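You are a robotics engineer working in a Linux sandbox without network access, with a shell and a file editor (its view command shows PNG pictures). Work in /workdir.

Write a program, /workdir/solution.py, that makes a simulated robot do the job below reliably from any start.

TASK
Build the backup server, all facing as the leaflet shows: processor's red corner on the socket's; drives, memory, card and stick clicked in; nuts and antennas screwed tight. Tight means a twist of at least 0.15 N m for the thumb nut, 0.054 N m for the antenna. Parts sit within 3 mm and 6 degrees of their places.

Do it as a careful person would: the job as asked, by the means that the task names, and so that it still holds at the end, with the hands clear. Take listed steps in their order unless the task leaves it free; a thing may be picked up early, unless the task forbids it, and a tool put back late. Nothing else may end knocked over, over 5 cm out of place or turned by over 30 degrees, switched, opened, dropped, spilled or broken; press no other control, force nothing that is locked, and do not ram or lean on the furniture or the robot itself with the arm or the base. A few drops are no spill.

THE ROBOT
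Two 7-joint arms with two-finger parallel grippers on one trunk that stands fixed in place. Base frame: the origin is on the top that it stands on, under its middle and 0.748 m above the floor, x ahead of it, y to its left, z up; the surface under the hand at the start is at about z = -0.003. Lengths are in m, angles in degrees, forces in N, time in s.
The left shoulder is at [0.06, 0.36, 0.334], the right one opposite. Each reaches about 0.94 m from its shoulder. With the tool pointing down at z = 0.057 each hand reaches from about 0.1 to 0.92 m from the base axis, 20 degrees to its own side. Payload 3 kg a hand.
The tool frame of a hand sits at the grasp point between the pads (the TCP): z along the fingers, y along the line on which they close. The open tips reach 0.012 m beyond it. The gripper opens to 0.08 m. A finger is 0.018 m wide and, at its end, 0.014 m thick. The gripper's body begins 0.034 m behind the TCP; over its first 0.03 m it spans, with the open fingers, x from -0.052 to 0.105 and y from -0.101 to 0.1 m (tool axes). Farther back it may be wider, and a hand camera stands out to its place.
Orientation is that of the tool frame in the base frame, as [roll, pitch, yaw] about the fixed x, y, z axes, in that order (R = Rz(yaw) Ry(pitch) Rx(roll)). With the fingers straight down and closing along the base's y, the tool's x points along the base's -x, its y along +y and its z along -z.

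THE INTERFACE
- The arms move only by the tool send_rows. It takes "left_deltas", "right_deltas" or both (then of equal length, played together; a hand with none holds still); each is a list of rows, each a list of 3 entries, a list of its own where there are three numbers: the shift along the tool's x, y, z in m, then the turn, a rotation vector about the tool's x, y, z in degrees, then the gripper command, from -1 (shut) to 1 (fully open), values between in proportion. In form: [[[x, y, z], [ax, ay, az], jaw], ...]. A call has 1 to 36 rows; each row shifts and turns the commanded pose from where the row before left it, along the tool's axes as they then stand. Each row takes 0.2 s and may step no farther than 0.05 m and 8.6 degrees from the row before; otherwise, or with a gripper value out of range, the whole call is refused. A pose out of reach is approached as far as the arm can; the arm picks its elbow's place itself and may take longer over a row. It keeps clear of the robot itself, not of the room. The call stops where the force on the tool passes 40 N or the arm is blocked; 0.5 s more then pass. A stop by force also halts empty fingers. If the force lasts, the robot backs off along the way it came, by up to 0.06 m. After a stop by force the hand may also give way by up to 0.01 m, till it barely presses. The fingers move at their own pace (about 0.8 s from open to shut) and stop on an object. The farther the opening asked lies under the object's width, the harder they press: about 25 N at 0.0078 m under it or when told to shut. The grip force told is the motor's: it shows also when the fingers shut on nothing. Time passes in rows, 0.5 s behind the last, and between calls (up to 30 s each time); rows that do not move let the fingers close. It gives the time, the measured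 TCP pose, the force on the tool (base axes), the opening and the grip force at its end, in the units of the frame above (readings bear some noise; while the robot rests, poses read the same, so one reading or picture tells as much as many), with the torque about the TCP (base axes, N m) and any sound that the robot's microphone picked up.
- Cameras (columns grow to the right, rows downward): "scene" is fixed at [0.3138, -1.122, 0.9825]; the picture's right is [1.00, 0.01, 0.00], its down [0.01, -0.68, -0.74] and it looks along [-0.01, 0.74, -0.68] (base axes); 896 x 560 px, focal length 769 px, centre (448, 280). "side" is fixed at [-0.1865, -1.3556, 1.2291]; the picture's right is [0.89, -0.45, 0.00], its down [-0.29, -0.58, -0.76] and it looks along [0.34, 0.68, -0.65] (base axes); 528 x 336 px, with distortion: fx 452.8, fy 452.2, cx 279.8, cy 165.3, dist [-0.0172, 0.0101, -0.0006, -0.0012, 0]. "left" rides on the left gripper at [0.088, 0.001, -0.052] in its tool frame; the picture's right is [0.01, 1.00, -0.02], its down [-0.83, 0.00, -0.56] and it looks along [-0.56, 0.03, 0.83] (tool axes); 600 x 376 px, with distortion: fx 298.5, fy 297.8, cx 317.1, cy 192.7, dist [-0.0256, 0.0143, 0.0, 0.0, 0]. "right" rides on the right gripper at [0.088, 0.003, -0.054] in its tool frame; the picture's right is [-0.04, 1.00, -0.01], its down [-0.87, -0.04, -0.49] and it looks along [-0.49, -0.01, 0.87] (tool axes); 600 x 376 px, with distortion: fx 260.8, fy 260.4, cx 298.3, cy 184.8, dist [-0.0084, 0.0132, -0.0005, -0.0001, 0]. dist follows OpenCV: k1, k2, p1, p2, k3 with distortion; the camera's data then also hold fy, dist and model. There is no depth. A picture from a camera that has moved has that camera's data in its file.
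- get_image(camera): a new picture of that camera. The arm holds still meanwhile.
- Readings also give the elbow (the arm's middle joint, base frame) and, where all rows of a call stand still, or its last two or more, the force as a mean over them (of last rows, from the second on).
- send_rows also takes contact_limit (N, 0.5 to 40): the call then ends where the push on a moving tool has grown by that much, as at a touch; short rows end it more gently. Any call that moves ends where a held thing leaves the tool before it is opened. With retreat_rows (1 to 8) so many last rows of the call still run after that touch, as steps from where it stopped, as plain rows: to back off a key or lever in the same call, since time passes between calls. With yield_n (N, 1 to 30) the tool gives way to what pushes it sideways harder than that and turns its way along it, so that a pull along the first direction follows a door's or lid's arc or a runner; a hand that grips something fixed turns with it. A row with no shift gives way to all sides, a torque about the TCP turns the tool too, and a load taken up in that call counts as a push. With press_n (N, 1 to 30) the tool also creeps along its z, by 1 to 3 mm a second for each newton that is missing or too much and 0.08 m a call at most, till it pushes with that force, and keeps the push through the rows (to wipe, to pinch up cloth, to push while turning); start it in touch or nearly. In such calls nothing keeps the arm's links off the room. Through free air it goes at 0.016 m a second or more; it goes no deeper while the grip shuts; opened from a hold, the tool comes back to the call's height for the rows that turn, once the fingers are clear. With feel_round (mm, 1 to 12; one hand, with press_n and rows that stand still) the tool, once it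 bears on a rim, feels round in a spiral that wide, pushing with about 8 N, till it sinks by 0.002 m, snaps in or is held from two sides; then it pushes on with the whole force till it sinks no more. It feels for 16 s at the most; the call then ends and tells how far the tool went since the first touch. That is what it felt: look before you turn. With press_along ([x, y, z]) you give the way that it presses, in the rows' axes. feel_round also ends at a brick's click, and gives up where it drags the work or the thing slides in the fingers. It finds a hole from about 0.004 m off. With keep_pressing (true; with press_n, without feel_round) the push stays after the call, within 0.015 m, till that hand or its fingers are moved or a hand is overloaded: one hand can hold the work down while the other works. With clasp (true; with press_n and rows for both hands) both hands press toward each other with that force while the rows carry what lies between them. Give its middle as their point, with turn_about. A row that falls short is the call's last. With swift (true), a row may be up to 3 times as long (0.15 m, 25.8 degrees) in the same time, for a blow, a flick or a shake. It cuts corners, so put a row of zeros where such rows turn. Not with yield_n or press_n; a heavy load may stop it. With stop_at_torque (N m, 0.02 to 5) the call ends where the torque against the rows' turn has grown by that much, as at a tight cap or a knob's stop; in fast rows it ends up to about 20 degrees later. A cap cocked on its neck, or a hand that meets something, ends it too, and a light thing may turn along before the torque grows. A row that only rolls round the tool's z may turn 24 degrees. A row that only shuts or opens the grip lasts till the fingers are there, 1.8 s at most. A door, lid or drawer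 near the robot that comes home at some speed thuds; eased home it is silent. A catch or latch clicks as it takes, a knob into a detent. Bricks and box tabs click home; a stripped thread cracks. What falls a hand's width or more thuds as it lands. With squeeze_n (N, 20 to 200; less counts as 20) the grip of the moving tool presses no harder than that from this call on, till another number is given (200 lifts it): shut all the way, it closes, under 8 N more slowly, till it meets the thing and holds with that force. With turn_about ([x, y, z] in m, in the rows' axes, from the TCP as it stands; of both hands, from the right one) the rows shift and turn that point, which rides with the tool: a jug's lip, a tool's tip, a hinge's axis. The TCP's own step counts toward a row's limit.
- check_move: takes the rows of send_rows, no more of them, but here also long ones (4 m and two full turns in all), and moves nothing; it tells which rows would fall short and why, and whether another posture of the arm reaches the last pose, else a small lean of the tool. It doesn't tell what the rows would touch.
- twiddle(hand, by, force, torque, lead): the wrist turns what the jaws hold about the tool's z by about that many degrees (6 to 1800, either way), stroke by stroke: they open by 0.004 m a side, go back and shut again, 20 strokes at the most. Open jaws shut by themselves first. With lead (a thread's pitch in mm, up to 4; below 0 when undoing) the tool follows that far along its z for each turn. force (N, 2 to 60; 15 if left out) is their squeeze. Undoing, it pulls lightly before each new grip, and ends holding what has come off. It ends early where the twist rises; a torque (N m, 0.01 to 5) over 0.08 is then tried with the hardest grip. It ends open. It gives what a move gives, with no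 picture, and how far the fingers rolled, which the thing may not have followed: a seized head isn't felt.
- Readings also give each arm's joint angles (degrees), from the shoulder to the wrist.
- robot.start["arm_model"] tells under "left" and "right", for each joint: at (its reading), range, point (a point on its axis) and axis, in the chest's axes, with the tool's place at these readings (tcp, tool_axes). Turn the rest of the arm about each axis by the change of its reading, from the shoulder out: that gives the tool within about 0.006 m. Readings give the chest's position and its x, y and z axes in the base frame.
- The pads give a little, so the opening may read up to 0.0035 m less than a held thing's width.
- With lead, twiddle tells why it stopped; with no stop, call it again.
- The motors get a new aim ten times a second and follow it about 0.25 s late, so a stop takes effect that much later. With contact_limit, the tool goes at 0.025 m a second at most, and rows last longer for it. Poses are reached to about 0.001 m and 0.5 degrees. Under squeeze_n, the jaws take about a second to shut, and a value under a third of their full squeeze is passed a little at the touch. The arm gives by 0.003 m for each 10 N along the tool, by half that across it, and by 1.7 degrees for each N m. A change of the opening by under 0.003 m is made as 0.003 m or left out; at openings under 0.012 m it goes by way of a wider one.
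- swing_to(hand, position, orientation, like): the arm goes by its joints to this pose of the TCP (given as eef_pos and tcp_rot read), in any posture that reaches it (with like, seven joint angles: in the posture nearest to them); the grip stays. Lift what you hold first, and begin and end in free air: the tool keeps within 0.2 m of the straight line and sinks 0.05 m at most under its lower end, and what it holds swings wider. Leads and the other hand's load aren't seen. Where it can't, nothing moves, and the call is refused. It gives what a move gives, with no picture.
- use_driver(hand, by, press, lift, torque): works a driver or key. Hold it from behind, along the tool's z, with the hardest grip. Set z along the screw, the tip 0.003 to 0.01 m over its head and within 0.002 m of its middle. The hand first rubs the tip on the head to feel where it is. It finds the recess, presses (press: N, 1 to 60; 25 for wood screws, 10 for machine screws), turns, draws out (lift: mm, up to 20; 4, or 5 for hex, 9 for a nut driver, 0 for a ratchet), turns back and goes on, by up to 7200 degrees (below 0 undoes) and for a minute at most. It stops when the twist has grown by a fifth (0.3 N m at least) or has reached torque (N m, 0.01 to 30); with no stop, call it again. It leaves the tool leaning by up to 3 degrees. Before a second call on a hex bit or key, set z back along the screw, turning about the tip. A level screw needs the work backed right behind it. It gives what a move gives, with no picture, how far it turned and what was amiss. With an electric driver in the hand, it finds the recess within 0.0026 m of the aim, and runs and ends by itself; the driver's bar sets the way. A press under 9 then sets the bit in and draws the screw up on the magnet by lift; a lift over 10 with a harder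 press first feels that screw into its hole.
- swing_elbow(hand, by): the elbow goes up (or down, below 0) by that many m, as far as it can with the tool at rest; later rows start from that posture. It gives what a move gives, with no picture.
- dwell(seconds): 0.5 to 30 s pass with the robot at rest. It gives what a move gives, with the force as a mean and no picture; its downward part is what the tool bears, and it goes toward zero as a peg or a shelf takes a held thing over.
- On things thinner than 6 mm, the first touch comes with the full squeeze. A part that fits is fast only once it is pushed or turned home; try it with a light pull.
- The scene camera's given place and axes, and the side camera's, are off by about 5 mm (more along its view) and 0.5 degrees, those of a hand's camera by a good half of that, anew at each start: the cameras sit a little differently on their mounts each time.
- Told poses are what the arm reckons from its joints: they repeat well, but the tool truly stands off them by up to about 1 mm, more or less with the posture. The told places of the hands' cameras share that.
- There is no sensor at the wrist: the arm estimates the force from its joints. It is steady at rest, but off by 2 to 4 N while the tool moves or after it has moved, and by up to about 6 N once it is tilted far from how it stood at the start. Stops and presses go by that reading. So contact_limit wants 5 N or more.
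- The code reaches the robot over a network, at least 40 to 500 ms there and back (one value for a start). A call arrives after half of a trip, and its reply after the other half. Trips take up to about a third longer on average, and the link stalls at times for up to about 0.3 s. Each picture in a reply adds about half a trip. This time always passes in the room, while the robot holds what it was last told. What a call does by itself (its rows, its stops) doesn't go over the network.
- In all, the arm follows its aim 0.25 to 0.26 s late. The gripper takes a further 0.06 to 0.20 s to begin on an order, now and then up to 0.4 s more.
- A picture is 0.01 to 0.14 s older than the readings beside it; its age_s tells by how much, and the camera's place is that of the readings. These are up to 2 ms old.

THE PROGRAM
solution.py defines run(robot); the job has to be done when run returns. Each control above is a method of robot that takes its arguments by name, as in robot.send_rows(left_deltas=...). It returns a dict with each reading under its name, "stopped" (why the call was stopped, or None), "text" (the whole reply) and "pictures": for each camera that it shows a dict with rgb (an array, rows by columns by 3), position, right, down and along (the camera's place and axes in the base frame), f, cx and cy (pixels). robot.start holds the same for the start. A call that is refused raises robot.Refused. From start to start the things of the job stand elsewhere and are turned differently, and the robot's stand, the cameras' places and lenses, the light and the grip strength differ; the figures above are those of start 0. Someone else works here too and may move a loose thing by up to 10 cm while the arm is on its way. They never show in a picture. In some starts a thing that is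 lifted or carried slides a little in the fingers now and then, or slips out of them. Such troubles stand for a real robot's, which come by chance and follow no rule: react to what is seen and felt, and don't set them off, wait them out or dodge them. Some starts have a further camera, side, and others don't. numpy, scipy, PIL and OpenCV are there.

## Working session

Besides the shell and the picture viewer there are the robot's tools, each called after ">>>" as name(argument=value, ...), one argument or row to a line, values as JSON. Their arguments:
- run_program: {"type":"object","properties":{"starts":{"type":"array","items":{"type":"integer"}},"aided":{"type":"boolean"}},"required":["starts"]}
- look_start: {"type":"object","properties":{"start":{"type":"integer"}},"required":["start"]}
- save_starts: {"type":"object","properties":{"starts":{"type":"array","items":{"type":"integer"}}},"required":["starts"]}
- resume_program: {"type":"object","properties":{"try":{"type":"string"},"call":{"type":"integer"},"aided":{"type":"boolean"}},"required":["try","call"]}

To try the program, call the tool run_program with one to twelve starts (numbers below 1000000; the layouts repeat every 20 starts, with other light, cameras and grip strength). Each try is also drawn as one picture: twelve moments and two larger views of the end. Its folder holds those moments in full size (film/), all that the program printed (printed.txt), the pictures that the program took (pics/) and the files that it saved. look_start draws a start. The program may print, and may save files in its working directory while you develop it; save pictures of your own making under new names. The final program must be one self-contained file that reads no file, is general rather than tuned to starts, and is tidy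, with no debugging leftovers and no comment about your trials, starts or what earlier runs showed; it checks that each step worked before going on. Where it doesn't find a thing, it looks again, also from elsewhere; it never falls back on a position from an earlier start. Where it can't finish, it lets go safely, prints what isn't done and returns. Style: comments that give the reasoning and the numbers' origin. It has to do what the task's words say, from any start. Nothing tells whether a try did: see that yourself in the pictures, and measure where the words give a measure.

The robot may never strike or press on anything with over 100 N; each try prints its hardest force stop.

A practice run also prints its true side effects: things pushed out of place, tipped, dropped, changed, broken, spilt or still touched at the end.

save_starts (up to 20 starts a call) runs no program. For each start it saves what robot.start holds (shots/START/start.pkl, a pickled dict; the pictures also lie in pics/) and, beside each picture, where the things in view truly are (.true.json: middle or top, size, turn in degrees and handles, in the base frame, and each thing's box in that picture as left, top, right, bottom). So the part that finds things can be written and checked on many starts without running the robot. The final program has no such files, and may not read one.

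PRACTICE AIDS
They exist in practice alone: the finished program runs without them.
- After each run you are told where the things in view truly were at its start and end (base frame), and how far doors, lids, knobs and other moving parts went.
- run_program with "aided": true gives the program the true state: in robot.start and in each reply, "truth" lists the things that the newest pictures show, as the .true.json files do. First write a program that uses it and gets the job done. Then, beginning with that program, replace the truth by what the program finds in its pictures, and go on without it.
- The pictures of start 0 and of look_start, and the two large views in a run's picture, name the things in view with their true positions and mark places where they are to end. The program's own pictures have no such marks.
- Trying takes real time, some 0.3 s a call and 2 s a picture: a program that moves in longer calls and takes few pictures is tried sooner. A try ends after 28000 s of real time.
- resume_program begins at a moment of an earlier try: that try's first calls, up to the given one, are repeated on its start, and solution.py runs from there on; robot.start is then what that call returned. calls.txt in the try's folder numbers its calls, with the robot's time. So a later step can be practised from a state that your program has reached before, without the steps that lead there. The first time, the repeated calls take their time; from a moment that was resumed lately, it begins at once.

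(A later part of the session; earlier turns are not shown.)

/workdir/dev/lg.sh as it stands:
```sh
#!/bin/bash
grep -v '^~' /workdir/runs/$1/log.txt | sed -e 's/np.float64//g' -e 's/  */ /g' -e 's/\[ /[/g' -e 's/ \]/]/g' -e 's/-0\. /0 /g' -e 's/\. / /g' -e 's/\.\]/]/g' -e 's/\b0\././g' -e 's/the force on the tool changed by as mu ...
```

```bash
cd /workdir && dev/lg.sh 015_start33 | grep -v "server\| pre "
```

```text
97 found network card .41 (array([.46, .41]), '[-.9 .4 -0] y0 t1')
97 == processor
97 option (21, (20.7)) left w 38 twist -74 -49
105 located 2 [-.6 -.1 1.5 -.6 .2 -90.9] .65 [-.3 .1 -.5] [1.66, .02, -.01, -.01]
110 width 37.199999999999996 38.4 30.6 [.1 -.8 .3]
113 held [.4 0 -.8 -.1 -1 .2] .57 true [-.5 -.4 -1.2] y0 t1 37.199999999999996
115 enter [-.1 .5 3.1 .1 .1 .1] [-.6 .1 5.7] 37.199999999999996 
116 FEEL [2 -1.8 .2 1 -2.5 -0] [3.7 -2.6 8.2] 37.199999999999996 
118 TROUBLE the hand fell short
120 == memory module
122 option (29, (6.5)) right w 70 twist 61 45
131 located 2 [-.4 .2 -1 .4 .1 -.2] .65 [.3 -.4 -.4] y1 t0 
136 width 69.6 69.8 30.6 [.8 -2.2 -.1]
139 held [-.3 -.1 .3 1.2 .2 .1] .74 true [0 -.1 0] 69.6
141 enter [.6 .9 6.3 0 .1 .1] [2 -.8 .2] 69.6 contact 
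142 down [.6 .9 6.2 0 .1 .1] [1.4 -.5 1.5] 69.6 contact 
143 press 14 [.6 .5 5 .1 .2 .1] [-4.3 -2.5 15.2] 69.6 
144 press 22 [.5 .7 3.8 0 .1 .1] [-6.4 -4 21.6] 69.6 
145 press 30 [.5 .5 .1 0 -.1 .1] [-9 -5 30.9] 69.6 snap 
147 TROUBLE the hand fell short
149 == memory module
149 option (24, (23.4)) right w 70 twist 69 42
157 located 2 [-.5 .4 -.3 1.3 .2 -.4] .7 [.6 -.6 -.6] 
162 width 69.6 69.8 31.3 [.9 -.9 -.1]
165 held [-.4 -.6 .3 1 .1 -.2] .72 true [-.3 -.7 -.6] y0 t1 69.6
167 enter [.7 0 6.3 0 -.2 .2] [2.5 -1.6 .3] 69.6 contact 
168 down [.5 -.1 5.5 -.3 .2 -.3] [1.4 -1.2 1.6] 69.6 contact 
169 press 14 [.5 -.1 4.8 -.4 .2 -.3] [-1.9 -3.1 13.9] 69.6 
170 press 22 [.7 .3 .4 -.4 .1 -.2] [-2.9 -5 20.3] 69.6 snap 
172 TROUBLE the hand fell short
174 == network card
174 option (67, (13.2)) right w 6 lean 20 20 strain 0 0 twist 92 55
182 located 2 [-.1 2.5 .7 2.9 -.5 -.4] .62 [-.5 -.9 -.5] y1 t1 [1.33, .22]
187 width 5.0 5.6 31.0 [-1.5 -1.1 2]
190 held [.7 .1 -.1 .3 -1.1 .1] .52 true [.4 -.1 -.8] y-1 t2 4.8
192 enter [1.1 .7 8.1 -.2 -.2 -.2] [1.8 -1 .7] 4.8 contact 
193 FEEL [-1.4 -.4 6.6 -.2 -.4 -.4] [2.6 -1.3 .9] 4.8 the force on the tool passed its limit a 
194 down [.3 -.3 5.4 -.2 -.4 -.4] [2.2 0 2] 4.8 contact 
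195 press 14 [.3 -.3 4.9 -.3 -.4 -.3] [-.7 .7 11.5] 4.8 
196 press 22 [.3 .1 2.3 -.4 -.4 -.3] [-2.2 -2.7 20] 5.0 
197 press 30 [.3 .2 -.2 -.3 -.4 -.3] [-2.7 -3.2 32.4] 5.0 snap 
199 TROUBLE the hand fell short
201 == coin cell
201 option (45, (35.1)) right w 3 lean 20 20 strain 0 0 twist -33 19
209 located 2 [-.1 .5 .2 -.3 0 1.9] .42 [.5 -.7 -.5] y-2 t0 
214 width 2.4 3.3 30.6 [.1 -.6 -1.3]
217 held [.4 0 .6 0 -.2 -0] .15 true [.1 .4 -.1] 2.4
219 enter [.2 -.5 2.9 0 0 -.2] [-.2 0 -.2] 2.4 
220 down [.4 -.1 .3 0 0 -.2] [-1 -1.8 1.8] 2.4 
229 seated [.7 -.4 -.6 .2 .5 0] .49 true [.3 -.6 .4] y-1 t0
229 == heat sink
229 option (24, (19.1)) right w 49 twist -11 -57
237 located 2 [-.1 .1 -.4 -.4 .2 -.4] .67 [-.1 -.4 -.4] 
242 width 49.2 49.2 31.5 [.7 -2.2 1.8]
245 held [-.4 -.3 .4 .3 0 -.1] .73 true [.1 .2 -.2] 49.2
259 == cooling fan
261 option (37, (32.1)) left w 51 lean 10 10 strain 0 0 twist -25 -53
269 located 2 [.3 .2 .2 .4 -.4 .2] .69 [.2 .1 -.2] 
274 width 50.2 51.3 30.6 [2.5 .9 .4]
277 held [-.2 .1 -1.7 -.1 2.7 .1] .4 true [0 -.7 -3.9] y0 t1 50.0
279 enter [.3 .3 19.3 0 .1 .3] [.5 .1 .9] 50.0 
280 down [.2 -.8 3.8 0 -.1 .2] [-.6 -.4 .7] 50.0 contact 
281 press [.3 -1 3.7 -.1 -.1 .1] [-4.5 .6 12.8] 50.0 
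283 TROUBLE the hand fell short
285 == thumb nut
285 TROUBLE no hand gets at it
287 == thumb nut
287 TROUBLE no hand gets at it
289 == antenna
289 option (68, (8.5)) left w 9 lean 30 30 strain 0 0 twist 43 122
297 located 2 [1 1.4 .2 -.2 0 .1] .47 [.5 -.4 1] 
302 width 8.4 9.2 31.2 [.9 -1.5 -.1]
305 held [.5 -.8 .7 -.7 -.4 -0] .6 true [-.3 -.2 .5] 8.4
307 enter [0 .4 3.4 .1 0 -.3] [1.4 -4.4 -2.9] 8.4 
308 down [-.1 .2 3.4 .1 0 -.2] [.7 -.6 6.8] 8.4 
309 twiddle [2.6 1.2 3.2 .9 -1.7 -4.6] [1.6 -2.2 -.8] 15.6 tight 2.0
318 seated [-.9 .4 1.5 .2 .2 -.1] .61 true [.3 -.1 3.9]
318 == antenna
320 option (140, (27.4)) right w 9 lean 60 60 strain 0 0 twist 49 121
328 located 2 [1 1.3 -1.5 .3 .4 -1.5] .47 [-210.2 238 26.8] 
333 width 8.200000000000001 9.2 31.0 [1.9 .9 3]
336 held [-2.2 -3.9 .4 -1.9 1 0] .33 true [.1 -81.9 -17.7] 8.200000000000001
338 enter [-.1 -.5 7.5 0 .2 .1] [1.8 -2.2 3.9] 8.200000000000001 contact 
339 FEEL [-.5 -.7 5.8 -.2 0 -.5] [3.2 -1 13.1] 8.4 
340 down [.2 .1 5.6 -.2 0 0] [2 -.3 2.6] 8.4 contact 
341 twiddle [-10.9 12.1 5.6 4.8 8.1 -5.5] [2.3 -1.9 3.1] .0 the grip shut on nothing 1.0
341 TROUBLE it did not come tight
343 == boot stick
343 option (39, (7.2)) right w 18 lean 20 20 strain 0 0 twist -3 9
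351 located 2 [.3 -1.7 -.4 -.1 0 -1] .51 [-.3 -.3 0] 
356 width 17.8 18.5 31.4 [2.2 -1.9 1.5]
358 TROUBLE stopped in row 14 (right hand): the held thing left the tool; the commanded pose is now the measured one
360 == hard drive
360 option (66, (25.1)) right w 10 lean 0 0 strain 0 11 twist -128 35
368 located 2 [.8 -.8 -1.3 .2 -.1 .3] .69 [.4 -.3 .4] [.22, .03]
373 width 9.6 9.7 31.2 [-.7 -2.5 1]
376 held [4.2 -.2 .1 -.1 -1.6 -.1] .54 true [.5 .7 -.3] 9.6
378 enter [0 -.1 30.8 0 0 0] [-.3 -1.5 -.5] 9.6 
379 down [-.2 -.4 .1 -.1 -.2 0] [-2.6 .4 -1.5] 9.6 contact snap 
388 seated [-.1 -1 1.3 -.5 .3 .1] .66 true [-.7 .3 .2] y-1 t0
388 == hard drive
390 option (54, (20.5)) left w 72 lean 0 0 strain -9 0 twist 124 -33
391 option (73, (8.8)) left w 10 lean 10 10 strain 0 0 twist 34 -124
392 option (79, (12.3)) left w 10 lean 0 0 strain -9 0 twist 34 -123
393 option (82, (21.4)) left w 72 lean 10 10 strain -16 0 twist 122 -30
394 option (89, (20.5)) left w 72 lean 0 0 strain -9 0 twist -56 147
395 option (107, (11.4)) left w 10 lean 10 10 strain 0 0 twist -146 56
396 option (111, (18.8)) left w 72 lean 20 20 strain -25 0 twist 119 -26
398 option (112, (12.3)) left w 10 lean 0 0 strain -9 0 twist -146 57
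399 option (124, (17.4)) left w 72 lean 10 10 strain -16 0 twist -58 150
400 option (143, (12.9)) left w 72 lean 30 30 strain -35 0 twist 117 -23
402 option (161, (6.3)) left w 72 lean 20 20 strain -25 0 twist -61 154
404 option (174, (7.1)) left w 72 lean 40 40 strain -44 0 twist 115 -21
405 TROUBLE no hand gets at it
405 == hard drive
405 option (69, (11.7)) left w 10 lean 10 10 strain 0 0 twist 26 -121
407 option (81, (9.6)) left w 10 lean 20 20 strain 0 0 twist 25 -122
409 option (87, (6.9)) left w 72 lean 20 20 strain -16 0 twist 122 -37
418 located 2 [-.1 -3 -1.4 -.8 .5 -.1] .7 [-.1 .5 .8] y1 t0 [.22, .01]
423 width 71.6 71.8 30.6 [.7 -3 -.7]
426 held [.2 1.2 1.3 .1 -.4 -.4] .68 true [.3 .8 .1] y1 t1 71.6
428 enter [-.5 .3 35.3 0 .4 -.3] [-.5 2.7 7.6] 71.6 
429 FEEL [-1 -3.3 -.5 -1.3 .4 -.9] [.1 -.3 2.8] 71.6 sank snap 
438 seated [.3 -.3 .2 0 -.1 .2] .69 true [-.3 .2 .3]
438 == hard drive
438 option (67, (19.7)) left w 72 lean 20 20 strain -6 0 twist 126 -35
439 option (67, (23.5)) left w 72 lean 10 10 strain -12 0 twist 123 -31
440 option (69, (12.1)) left w 10 lean 10 10 strain 0 0 twist 30 -119
441 option (72, (26.9)) left w 72 lean 0 0 strain -20 0 twist 121 -28
442 option (97, (12.3)) left w 10 lean 0 0 strain -20 0 twist 31 -118
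443 option (99, (19.7)) left w 72 lean 20 20 strain -6 0 twist -54 145
444 option (103, (30.5)) left w 72 lean 10 10 strain -30 0 twist 118 -24
445 option (107, (23.5)) left w 72 lean 10 10 strain -12 0 twist -57 149
446 option (110, (12.1)) left w 10 lean 10 10 strain 0 0 twist -150 61
448 option (118, (26.9)) left w 72 lean 0 0 strain -20 0 twist -59 152
450 option (137, (26.7)) left w 72 lean 20 20 strain -40 0 twist 116 -21
451 option (137, (12.3)) left w 10 lean 0 0 strain -20 0 twist -149 62
453 option (156, (31.0)) left w 72 lean 10 10 strain -30 0 twist -62 156
455 option (172, (24.6)) left w 72 lean 30 30 strain -52 0 twist 114 -19
456 option (178, (11.7)) left w 10 lean 10 10 strain -55 0 twist 31 -117
457 option (197, (26.7)) left w 72 lean 20 20 strain -40 0 twist -64 159
459 option (206, (22.9)) left w 72 lean 40 40 strain -63 0 twist 112 -16
460 option (217, (11.7)) left w 10 lean 10 10 strain -55 0 twist -149 63
461 option (238, (24.6)) left w 72 lean 30 30 strain -52 0 twist -66 161
462 option (240, (23.7)) left w 72 lean 50 50 strain -73 0 twist 110 -14
463 option (270, (24.8)) left w 72 lean 60 60 strain -82 0 twist 109 -13
464 option (277, (22.9)) left w 72 lean 40 40 strain -63 0 twist -68 164
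465 option (315, (23.7)) left w 72 lean 50 50 strain -73 0 twist -70 166
466 option (348, (24.8)) left w 72 lean 60 60 strain -82 0 twist -71 167
467 TROUBLE no hand gets at it
```

```bash
cd /workdir && wc -l src/* dev/* && cat src/10_head.py src/20_geom.py src/30_models.py
```

```text
     6 src/10_head.py
   206 src/20_geom.py
   121 src/30_models.py
   231 src/40_vision.py
   220 src/45_find.py
   184 src/50_arm.py
   403 src/60_job.py
    60 dev/base0.py
     2 dev/build.sh
    14 dev/e1.py
    21 dev/e2.py
    26 dev/e3.py
    29 dev/e4.py
    26 dev/e5.py
    22 dev/e6.py
   113 dev/e7.py
    25 dev/e8.py
    16 dev/fb2.py
    62 dev/fitboard.py
    42 dev/fitparts.py
    29 dev/geo.py
    23 dev/ik.py
     2 dev/lg.sh
    57 dev/lib.py
    16 dev/log.py
    15 dev/mont.py
    37 dev/pool_board.py
    18 dev/rec.py
    20 dev/rect.py
    16 dev/rep_find.py
    23 dev/replay.py
     2 dev/t.py
     9 dev/t2.py
    26 dev/t_cal.py
    25 dev/t_col.py
    22 dev/t_find.py
    20 dev/t_leaf.py
    76 dev/vis0.py
  2265 total
import itertools
from dataclasses import dataclass

import cv2
import numpy as np
from scipy.spatial.transform import Rotation

# ---------------------------------------------------------------------------------------------
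# Poses (4 x 4, millimetres and degrees) and shapes
# ---------------------------------------------------------------------------------------------

UP = np.array([0.0, 0.0, 1.0])


def shift(x=0.0, y=0.0, z=0.0):
    pose = np.eye(4)
    pose[:3, 3] = x, y, z
    return pose


def turn(x=0.0, y=0.0, z=0.0):
    """The turn by this rotation vector."""
    pose = np.eye(4)
    pose[:3, :3] = cv2.Rodrigues(np.radians([x, y, z]))[0]
    return pose


def inverse(pose):
    out = np.eye(4)
    out[:3, :3] = pose[:3, :3].T
    out[:3, 3] = -pose[:3, :3].T @ pose[:3, 3]
    return out


def apply(pose, points):
    return np.asarray(points, float) @ pose[:3, :3].T + pose[:3, 3]


def rotvec(pose):
    return Rotation.from_matrix(pose[:3, :3]).as_rotvec(degrees=True)


def nudged(pose, step, about):
    """The pose shifted by step[:3] and turned by step[3:6] round a point, in the outer axes."""
    return shift(*(about + step[:3])) @ turn(*step[3:6]) @ shift(*-about) @ pose


def spun(pose, angle):
    """The pose turned where it is, about the vertical."""
    return nudged(pose, np.r_[0, 0, 0, angle * UP], pose[:3, 3])


def apart(one, other):
    """The distance and the angle between two poses."""
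    step = inverse(one) @ other
    return np.array([length(step[:3, 3]), length(rotvec(step))])


def yaw_of(pose):
    return np.degrees(np.arctan2(pose[1, 0], pose[0, 0]))


def lean_of(pose):
    return np.degrees(np.arccos(np.clip(pose[2, 2], -1, 1)))


def wrap(angle, period=360.0):
    return (angle + period / 2) % period - period / 2


def length(vector):
    return np.linalg.norm(vector, axis=-1)


def unit(vector):
    return vector / (length(vector)[..., None] + 1e-12)


def oblong(x, y, dx, dy, z):
    return np.array([[x + a * dx / 2, y + b * dy / 2, z] for a, b in ((-1, -1), (1, -1), (1, 1), (-1, 1))])


def ring(x, y, diameter, z, corners=24):
    angle = np.arange(corners) * 2 * np.pi / corners
    return np.c_[x + diameter / 2 * np.cos(angle), y + diameter / 2 * np.sin(angle), np.full(corners, z)]


class Piece:
    """A convex prism between two loops, or (without the lower loop) a flat mark on a face.

    `edges` names those that show well in a picture: t(op), s(ides), b(ottom).
    """

    def __init__(self, lower, upper, edges='tsb', at=np.eye(4)):
        self.upper = apply(at, upper)
        self.lower = None if lower is None else apply(at, lower)
        self.edges = edges
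        self.normal = at[:3, 2]
        self.round = len(upper) > 8
        if lower is not None:
            self.sides = unit(np.cross(np.roll(self.lower, -1, 0) - self.lower, self.upper - self.lower))

    def lines(self):
        """Each edge as (start, end, normal of one face, of the other, whether it is a crease)."""
        count = len(self.upper)
        for i in range(count):
            j = (i + 1) % count
            side = self.normal if self.lower is None else self.sides[i]
            if 't' in self.edges:
                yield self.upper[i], self.upper[j], self.normal, side, True
            if self.lower is not None and 'b' in self.edges:
                yield self.lower[i], self.lower[j], -self.normal, side, True
            if self.lower is not None and 's' in self.edges:
                yield self.lower[i], self.upper[i], self.sides[i - 1], side, not self.round

    def frame(self):
        """Points at most 6 mm apart on all edges: two convex pieces cannot meet between them."""
        lower, upper = (loop[::3 if self.round else 1] for loop in (self.lower, self.upper))
        ends = zip(np.vstack([lower, upper, lower]), np.vstack([np.roll(lower, 1, 0), np.roll(upper, 1, 0), upper]))
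        return np.vstack([np.linspace(a, b, int(length(b - a) / 6) + 1, endpoint=False) for a, b in ends])

    def planes(self):
        """Rows (n, d) with n . x < d inside; a third of a round piece's sides is enough for that."""
        pick = slice(None, None, 3 if self.round else 1)
        normals = np.vstack([self.normal, -self.normal, self.sides[pick]])
        points = np.vstack([self.upper[0], self.lower[0], self.lower[pick]])
        return np.c_[normals, (normals * points).sum(1)]


def block(x, y, dx, dy, z0, z1, *more, **named):
    return Piece(oblong(x, y, dx, dy, z0), oblong(x, y, dx, dy, z1), *more, **named)


def rod(x, y, d0, d1, z0, z1, *more, **named):
    return Piece(ring(x, y, d0, z0), ring(x, y, d1, z1), *more, **named)


def mark(loop, *more, **named):
    return Piece(None, loop, *more, **named)


class Shape:
    """Pieces, with points along their edges to look for in pictures."""

    def __init__(self, pieces, spacing=2.0):
        self.pieces = pieces
        rows = []
        for a, b, one, other, crease in (line for piece in pieces for line in piece.lines()):
            count = max(1, round(length(b - a) / spacing))
            for part in (np.arange(count) + 1) / (count + 1):
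                rows.append(np.r_[a + (b - a) * part, unit(b - a), one, other, crease, length(b - a) / count])
        rows = np.array(rows).reshape(-1, 14)
        self.points, self.along, self.one, self.other = (rows[:, i:i + 3] for i in (0, 3, 6, 9))
        self.crease, self.share = rows[:, 12] > 0, rows[:, 13]
        planes = [piece.planes() for piece in pieces if piece.lower is not None]
        self.planes = np.vstack(planes)
        self.first = np.cumsum([0] + [len(p) for p in planes[:-1]])
        self.corners = np.vstack([loop for p in pieces if p.lower is not None for loop in (p.lower, p.upper)])
        self.frame = np.vstack([piece.frame() for piece in pieces if piece.lower is not None])
        self.low, self.high = self.corners.min(0), self.corners.max(0)
        self.middle, self.radius = (self.low + self.high) / 2, length(self.high - self.low) / 2

    def distance(self, points):
        """How far each point is outside; beside an edge it is somewhat farther than that."""
        outside = points @ self.planes[:, :3].T - self.planes[:, 3]
        return np.maximum.reduceat(outside, self.first, axis=-1).min(-1)

    def hides(self, points, eye):
        """Whether a piece lies between each point and the eye (all in the shape's frame)."""
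        outside = points @ self.planes[:, :3].T - self.planes[:, 3]
        closing = outside - (self.planes[:, :3] @ eye - self.planes[:, 3])
        crossing = outside / np.where(np.abs(closing) < 1e-9, 1e-9, closing)
        enters = np.maximum.reduceat(np.where(closing > -1e-9, crossing, 0), self.first, axis=1)
        leaves = np.minimum.reduceat(np.where(closing > -1e-9, 1, crossing), self.first, axis=1)
        return (np.maximum(enters, 0) < np.minimum(leaves, 1)).any(1)


class Body:
    """A shape of some size at some pose."""

    def __init__(self, shape, pose, scale=1.0):
        self.shape, self.pose, self.scale = shape, pose, scale

    def at(self, pose):
        return Body(self.shape, pose, self.scale)

    def world(self, points):
        return apply(self.pose, np.asarray(points, float) * self.scale)

    def local(self, points):
        return apply(inverse(self.pose), points) / self.scale

    @property
    def middle(self):
        return self.world(self.shape.middle)

    @property
    def corners(self):
        return self.world(self.shape.corners)

    def hides(self, points, eye):
        return self.shape.hides(self.local(points), self.local(eye))

    def distance(self, points):
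        return self.shape.distance(self.local(points)) * self.scale

    def gap(self, other):
        """The free room between two bodies; beyond 30 mm only roughly."""
        rough = length(self.middle - other.middle) - self.shape.radius * self.scale - other.shape.radius * other.scale
        if rough > 30:
            return rough
        return min(a.distance(b.world(b.shape.frame)).min() for a, b in ((self, other), (other, self)))


# ---------------------------------------------------------------------------------------------
# The kit. Sizes are those of the parts at a tray length of 280 mm; the common scale is measured.
# A part stands on its origin, is thinnest along its y, and shows its label or chip towards -y.
# ---------------------------------------------------------------------------------------------

FRONT = turn(x=90)                  # lays a drawing in (x, height) on a part's front
BACK = turn(z=180) @ FRONT
SOCKET = (-83, -36)
STUDS = [(-119, -36), (-47, -36)]
POSTS = [(36, 68), (116, 68)]
MEMORY_SLOTS = [(-83, 54), (-83, 24)]
BAYS = [(34, -4), (62, -4), (90, -4), (118, -4)]
CARD_SLOT, CELL_SLOT, STICK_SLOT = (-12, 40), (-12, -50), (76, -66)
PRINT_TOP = 19


def slot(place, outer, mouth, top, edges):
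    return [block(*place, *outer, PRINT_TOP, top, edges=edges), mark(oblong(*place, *mouth, top))]


def server_pieces():
    pieces = [block(0, 0, 280, 174, 0, 16, edges=''), block(0, 0, 270, 164, 16, PRINT_TOP, edges='t'),
              block(76, -4, 107.6, 81.7, PRINT_TOP, 56, edges='ts'),
              block(*SOCKET, 47.4, 47.4, PRINT_TOP, 23, edges='b')]
    pieces += [mark(oblong(*bay, 10.5, 71, 56)) for bay in BAYS]
    for place in MEMORY_SLOTS:
        pieces += slot(place, (77, 12), (68.6, 3.6), 29, 'tsb')
    pieces += slot(CARD_SLOT, (12, 63), (3.7, 54.7), 29, 'ts')
    pieces += slot(CELL_SLOT, (11.8, 29), (4.2, 21.2), 28, 'ts')
    pieces += slot(STICK_SLOT, (19, 11.4), (12.6, 5), 32, 'ts')
    for angle in (0, 90, 180, 270):
        corner = shift(*SOCKET) @ turn(z=angle)
        pieces += [block(side * 18, 21.5, 11.5, 4.4, 23, 26.5, edges='', at=corner) for side in (-1, 1)]
        wall = [(23.7, 23.7), (12.2, 23.7), (12.2, 19.3), (19.3, 19.3), (19.3, 12.2), (23.7, 12.2)]
        pieces.append(mark([(x, y, 26.5) for x, y in wall], at=corner))
    for stud, post in zip(STUDS, POSTS):
        pieces += [rod(*stud, 5, 5, PRINT_TOP, 80, edges=''), rod(*post, 10, 5, PRINT_TOP, 39, edges='')]
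    return pieces


SERVER = Shape(server_pieces(), 3.0)
TRAY = Shape(SERVER.pieces[:2])

# An A3 sheet that leans back by 30 degrees, with the dark view from above in its lowest row.
LEAN_BACK = turn(z=-90) @ turn(x=60)
LEAFLET = Shape([block(0, 148.5, 420, 297, -4, 0, 't', LEAN_BACK), mark(oblong(119, 46, 112, 70, 0), at=LEAN_BACK)], 6)
MAT, PEDESTAL = 8, 17               # what the parts stand on, over the table


@dataclass(eq=False)
class Kind:
    """A sort of part."""

    name: str
    shape: Shape
    colour: str             # by which it stands out ...
    depths: tuple           # ... this far under its top
    places: list            # of its seats on the server
    yaw: float              # on the server, as the leaflet shows it
    period: int             # the turn after which it looks the same
    rim: float              # the height of its bottom where it first meets its seat,
    floor: float            # and where it is home
    tips: float             # how far over its bottom the fingertips stay, clear of holder and seat
    spans: dict             # for each heading of the hand, where the two pads touch
    clicks: bool = False
    tight: float = 0.0      # the twist in N m that the task asks of a screwed part
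    front: tuple = ()       # two points that tell how it faces: the first is the redder one


PROCESSOR = Kind(
    'processor', Shape([block(0, 0, 37.5, 37.5, 0, 2, 'b'), block(0, 0, 35, 35, 2, 5.5, 't')]),
    'steel', (0.5,), [SOCKET], yaw=0, period=360, rim=26.5, floor=23, tips=0.4,
    spans={0: (-18.7, 18.7), 90: (-18.7, 18.7)}, front=((-13.5, -13.5, 5.8), (-4, -4, 5.8)))
MEMORY = Kind(
    'memory module', Shape([block(0, 0, 68, 3, 0, 32), *(mark(oblong(x, 19.8, 12.2, 14.5, 1.6), at=face)
                                                         for x in (-24, -8, 8, 24) for face in (FRONT, BACK))], 3),
    'teal', (1.5,), MEMORY_SLOTS, yaw=0, period=180, rim=29, floor=21, tips=13,
    spans={0: (-1.5, 1.5), 90: (-34, 34)}, clicks=True)
CARD = Kind(
    'network card', Shape([block(0, 0, 54, 3, 0, 48), block(0, 27, 25.5, 23, 1.5, 4, 't', FRONT)]),
    'red', (3,), [CARD_SLOT], yaw=90, period=360, rim=29, floor=21, tips=27,
    spans={0: (-4, 1.5), 90: (-27, 27)}, clicks=True, front=((20, -1.8, 30), (0, -4.3, 30)))
CELL = Kind(
    'coin cell', Shape([rod(0, 10, 20, 20, -1.6, 1.6, at=FRONT)]),
    'steel', (1.5,), [CELL_SLOT], yaw=90, period=180, rim=28, floor=20.5, tips=10.5, spans={0: (-1.6, 1.6)})
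HEAT_SINK = Kind(
    'heat sink', Shape([block(0, 0, 88, 48, 0, 4), *(mark(ring(x, 0, 6.8, 4, 12)) for x in (-36, 36)),
                        *(block(4.8 * k, 0, 2, 48, 4, 28, 'ts' if abs(k) == 5 else 't') for k in range(-5, 6))], 4),
    'steel', (24.5,), [SOCKET], yaw=0, period=180, rim=80, floor=28.5, tips=8, spans={0: (-24, 24)})
FAN = Kind(
    'cooling fan', Shape([block(0, 0, 88, 50, 0, 12), mark(ring(0, 0, 44.4, 12)), mark(ring(0, 0, 18, 11.6)),
                          *(mark(ring(x, 0, 7, 12, 12)) for x in (-36, 36))], 3),
    'black', (1,), [SOCKET], yaw=0, period=180, rim=80, floor=56.5, tips=2, spans={0: (-25, 25)})
NUT = Kind(
    'thumb nut', Shape([rod(0, 0, 22, 22, 4, 16), rod(0, 0, 12, 12, 0, 4, 'sb'), mark(ring(0, 0, 5.5, 16, 12))]),
    'yellow', (2,), STUDS, yaw=0, period=30, rim=80, floor=68.5, tips=3,
    spans=dict.fromkeys(range(0, 180, 30), (-11, 11)), tight=0.15)
ANTENNA = Kind(
    'antenna', Shape([rod(0, 0, 12, 8, 14, 100, 'ts'), rod(0, 0, 12, 12, 0, 14, 'sb')], 4),
    'black', (8, 60), POSTS, yaw=0, period=30, rim=39, floor=30.3, tips=78,
    spans=dict.fromkeys(range(0, 180, 30), (-4.5, 4.5)), tight=0.054)
STICK = Kind(
    'boot stick', Shape([block(0, 0, 17.2, 7.4, 13, 51.5), block(0, 0, 12, 4.5, 0, 13, 'sb')]),
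    'yellow', (4,), [STICK_SLOT], yaw=0, period=180, rim=32, floor=21, tips=38,
    spans={0: (-4, 4), 90: (-9, 9)}, clicks=True)
DRIVE = Kind(
    'hard drive', Shape([block(0, 0, 70, 9.5, 0, 100), mark(oblong(0, 68, 58, 48, 4.8), at=FRONT)], 3),
    'steel', (1,), BAYS, yaw=90, period=360, rim=56, floor=20.5, tips=80,
    spans={0: (-4.75, 4.75), 90: (-35, 35)}, clicks=True, front=((0, -5.1, 87), (0, -5.1, 96)))
LEAFLET_ORDER = [PROCESSOR, MEMORY, CARD, CELL, HEAT_SINK, FAN, NUT, ANTENNA, STICK, DRIVE]
PLAINEST_FIRST = [FAN, HEAT_SINK, MEMORY, DRIVE, CARD, STICK, ANTENNA, PROCESSOR, NUT, CELL]

# The hand in the tool's frame (a finger from its pad outwards), and its camera in its own.
TIP = 12
FINGER = Shape([block(0, 7, 18, 14, -6, TIP), Piece(oblong(0, 20, 21, 12, -22), oblong(0, 10, 18, 8, -6)),
                block(0, 16, 21, 20, -36, -22)])
PALM = Shape([Piece(oblong(0, 0, 62, 206, -105), oblong(0, 0, 38, 200, -34)), block(-36, 0, 32, 34, -82, -49),
              rod(0, 0, 96, 96, -270, -105), block(0, 0, 40, 190, -150, -105)])
CAMERA = Shape([block(0, 0, 28, 28, -26, 2), block(0, 45, 10, 62, -20, -8)])
```

```bash
cd /workdir && cat src/50_arm.py
```

```text
# ---------------------------------------------------------------------------------------------
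# An arm
# ---------------------------------------------------------------------------------------------

ROW_SHIFT, ROW_TURN, ROWS_A_CALL = 45.0, 8.0, 36     # a little inside the interface's limits
ROW_TIME = 0.2
WIDEST = 80.0
WRIST_BEHIND_TCP = 207.0                             # from the arm's model
EASY_REACH = (320.0, 765.0)                          # of the wrist; the elbow ends at 300 and 800
TWIST_MIDDLE = -45.0                                 # the last joint runs from -209 to 119


class Trouble(Exception):
    """Something did not go as planned; the text says what."""


def tool_pose(place, heading=0.0, pitch=0.0):
    """Fingers down. At heading 0 the camera is on the robot's side; a pitch below 0 lifts it."""
    return shift(*place) @ turn(z=heading) @ turn(y=180 - pitch)


def heading_of(pose):
    return np.degrees(np.arctan2(-pose[0, 1], pose[1, 1]))


def line(start, end, step=ROW_SHIFT):
    way, roll = end[:3, 3] - start[:3, 3], rotvec(inverse(start) @ end)
    count = int(max(length(way) / step, length(roll) / ROW_TURN)) + 1
    return [shift(*way * k / count) @ start @ turn(*roll * k / count) for k in range(1, count + 1)]


class Arm:
    def __init__(self, robot, name):
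        self.robot, self.name = robot, name
        self.side = 1 if name == 'left' else -1
        self.reply = robot.start
        self.shoulder = 1000 * (np.array(robot.start['chest position']) + robot.start['arm_model'][name]['point'][0])
        self.opening, self.heard = WIDEST, ''
        self.aim, self.trust = self.pose, 1
        self.mount = Mount()
        self.look()                                     # tells where the camera sits

    @property
    def pose(self):
        pose = shift(*1000 * np.array(self.reply[self.name + '_eef_pos']))
        pose[:3, :3] = Rotation.from_euler('xyz', self.reply[self.name + '_tcp_rot'], degrees=True).as_matrix()
        return pose

    @property
    def width(self):
        return 1000 * self.reply[self.name + '_gripper_width']

    @property
    def force(self):
        return np.array(self.reply[self.name + '_force'])

    def call(self, control, free=False, **arguments):
        """Use a control, and keep track of the commanded pose that the next rows start from.

        The joints move in least steps, so a reading is some 0.3 mm off that pose. Readings after
        free moves are averaged; after anything else the arm aims at where it stands.
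        """
        try:
            self.reply = getattr(self.robot, control)(**arguments)
        except self.robot.Refused as refusal:
            raise Trouble(str(refusal)) from refusal
        self.heard += str(self.reply.get('heard') or '')
        off = inverse(self.aim) @ self.pose
        if not free or self.reply['stopped'] or length(off[:3, 3]) > 2.5 or length(rotvec(off)) > 1.2:
            self.aim, self.trust = self.pose, 0
        else:
            self.trust = min(self.trust + 1, 4)
            self.aim = self.aim @ shift(*off[:3, 3] / self.trust) @ turn(*rotvec(off) / self.trust)
        return self.reply['stopped']

    def rows(self, poses, start):
        """One row for each pose, rounded as the robot rounds them so that no error adds up."""
        rows = []
        for pose in poses:
            step = inverse(start) @ pose
            move, roll = step[:3, 3].round(1), rotvec(step).round(1)
            rows.append([(move / 1000).tolist(), roll.tolist(), 2 * self.opening / WIDEST - 1])
            start = start @ shift(*move) @ turn(*roll)
        return rows, start

    def follow(self, poses, step=ROW_SHIFT, **options):
        """Go through the poses on straight lines. Gives the reason if the arm was stopped."""
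        poses = [pose for a, b in zip([self.aim] + poses, poses) for pose in line(a, b, step)]
        for first in range(0, len(poses), ROWS_A_CALL):
            rows, self.aim = self.rows(poses[first:first + ROWS_A_CALL], self.aim)
            stopped = self.call('send_rows', free='press_n' not in options, **{self.name + '_deltas': rows}, **options)
            if stopped:
                return stopped
        return None

    def move(self, poses, step=ROW_SHIFT, **options):
        stopped = self.follow(poses, step, **options)
        if stopped or (apart(self.pose, poses[-1]) > 3).any():
            raise Trouble(stopped or 'the hand fell short')

    def swing(self, pose):
        """Go to the pose with the elbow up, from which the arm has the most room to all sides."""
        bearing = np.degrees(self.polar(pose)[0])
        angles = Rotation.from_matrix(pose[:3, :3]).as_euler('xyz', degrees=True)
        self.call('swing_to', hand=self.name, position=(pose[:3, 3] / 1000).tolist(), orientation=angles.tolist(),
                  like=[float(bearing), -20, 0, 140, 0, 60, 0])

    def press(self, force, seconds, **options):
        return self.follow([self.aim] * round(seconds / ROW_TIME), press_n=force,
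                           press_along=(-self.aim[2, :3]).tolist(), **options)

    def set_jaws(self, opening, **options):
        self.opening = min(opening, WIDEST)
        self.follow([self.aim], **options)

    def polar(self, pose):
        """A pose as bearing and distance from the shoulder, height, unwrapped heading and lean."""
        place, wrist = pose[:3, 3] - self.shoulder, self.wrist(pose)
        middle = np.degrees(np.arctan2(wrist[1], wrist[0])) + self.side * TWIST_MIDDLE
        heading = middle + wrap(heading_of(pose) - middle)
        lean = rotvec(pose @ inverse(tool_pose(place, heading)))
        return np.r_[np.arctan2(place[1], place[0]), length(place[:2]), pose[2, 3], heading, lean]

    def wrist(self, pose):
        return (pose[:3, 3] - WRIST_BEHIND_TCP * pose[:3, 2] - self.shoulder)[:2]

    def twist(self, pose):
        """About how far the last joint is from the middle of its range."""
        return wrap(heading_of(pose) - np.degrees(np.arctan2(*self.wrist(pose)[::-1])) - self.side * TWIST_MIDDLE)

    def strain(self, pose):
        """How far the wrist would have to go outwards (or inwards, below 0) for an easy reach."""
        distance = length(self.wrist(pose))
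        return np.clip(distance, *EASY_REACH) - distance

    def effort(self, pose, rolling=False):
        """A cost that grows towards the limits of elbow and last joint; rolling wants more room."""
        distance, twist = length(self.wrist(pose)), abs(self.twist(pose))
        return (2 * abs(self.strain(pose)) + 3 * max(0, 285 - distance) + rolling * max(0, 430 - distance)
                + 0.02 * distance + 0.03 * twist + 2 * max(0, twist - 130))

    def eased(self, pose, part=1.0):
        """The pose with the tool leant about the TCP so that the wrist is in easy reach."""
        lean = part * np.degrees(np.arcsin(np.clip(self.strain(pose) / WRIST_BEHIND_TCP, -0.7, 0.7)))
        return nudged(pose, np.r_[0, 0, 0, lean * np.cross(UP, np.r_[unit(self.wrist(pose)), 0])], pose[:3, 3])

    def route(self, start, end, height):
        """Up to that height, round the shoulder (turning as the last joint allows), and down."""
        a, b = self.polar(start), self.polar(end)
        corners = [a, np.r_[a[:2], height, a[3:]], np.r_[b[:2], height, b[3:]], b]
        poses = []
        for one, other in zip(corners, corners[1:]):
            change = other - one
            way = length([change[0] * max(a[1], b[1]), change[1], change[2]])
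            count = int(np.ceil(max(way / ROW_SHIFT, length(change[3:]) / ROW_TURN) * 1.02 - 1e-3))
            for bearing, distance, z, heading, *lean in np.linspace(one, other, count + 1)[1:]:
                place = np.r_[self.shoulder[:2] + distance * np.array([np.cos(bearing), np.sin(bearing)]), z]
                away = min(length(place - pose[:3, 3]) for pose in (start, end))
                poses.append(self.eased(shift(*place) @ turn(*lean) @ tool_pose((0, 0, 0), heading), min(away / 60, 1)))
        return poses or [end]

    def reaches(self, poses):
        """Whether the arm can go through the poses from where it is."""
        picked = [poses[i] for i in sorted(set(np.linspace(len(poses) - 1, 0, ROWS_A_CALL).round().astype(int)))]
        try:
            reply = self.robot.check_move(**{self.name + '_deltas': self.rows(picked, self.aim)[0]})
        except self.robot.Refused:
            return False
        self.why = reply['text'][-200:] #dev
        return 'fall short' not in reply['text']

    def hand(self, pose, opening):
        return [Body(PALM, pose), Body(CAMERA, pose @ self.mount.pose)] + fingers(pose, opening)

    def look(self):
        return View(self.robot.get_image(camera=self.name)['pictures'][self.name], self.mount, self.pose, self.width)

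    def viewpoint(self, target, distance, heading, slant):
        """The tool's pose whose camera looks at the target, `slant` degrees off straight down."""
        camera = self.mount.pose
        pose = tool_pose((0, 0, 0), heading, slant - np.degrees(np.arctan2(-camera[0, 2], camera[2, 2])))
        return shift(*target - apply(pose @ camera, [0, 0, distance])) @ pose
```

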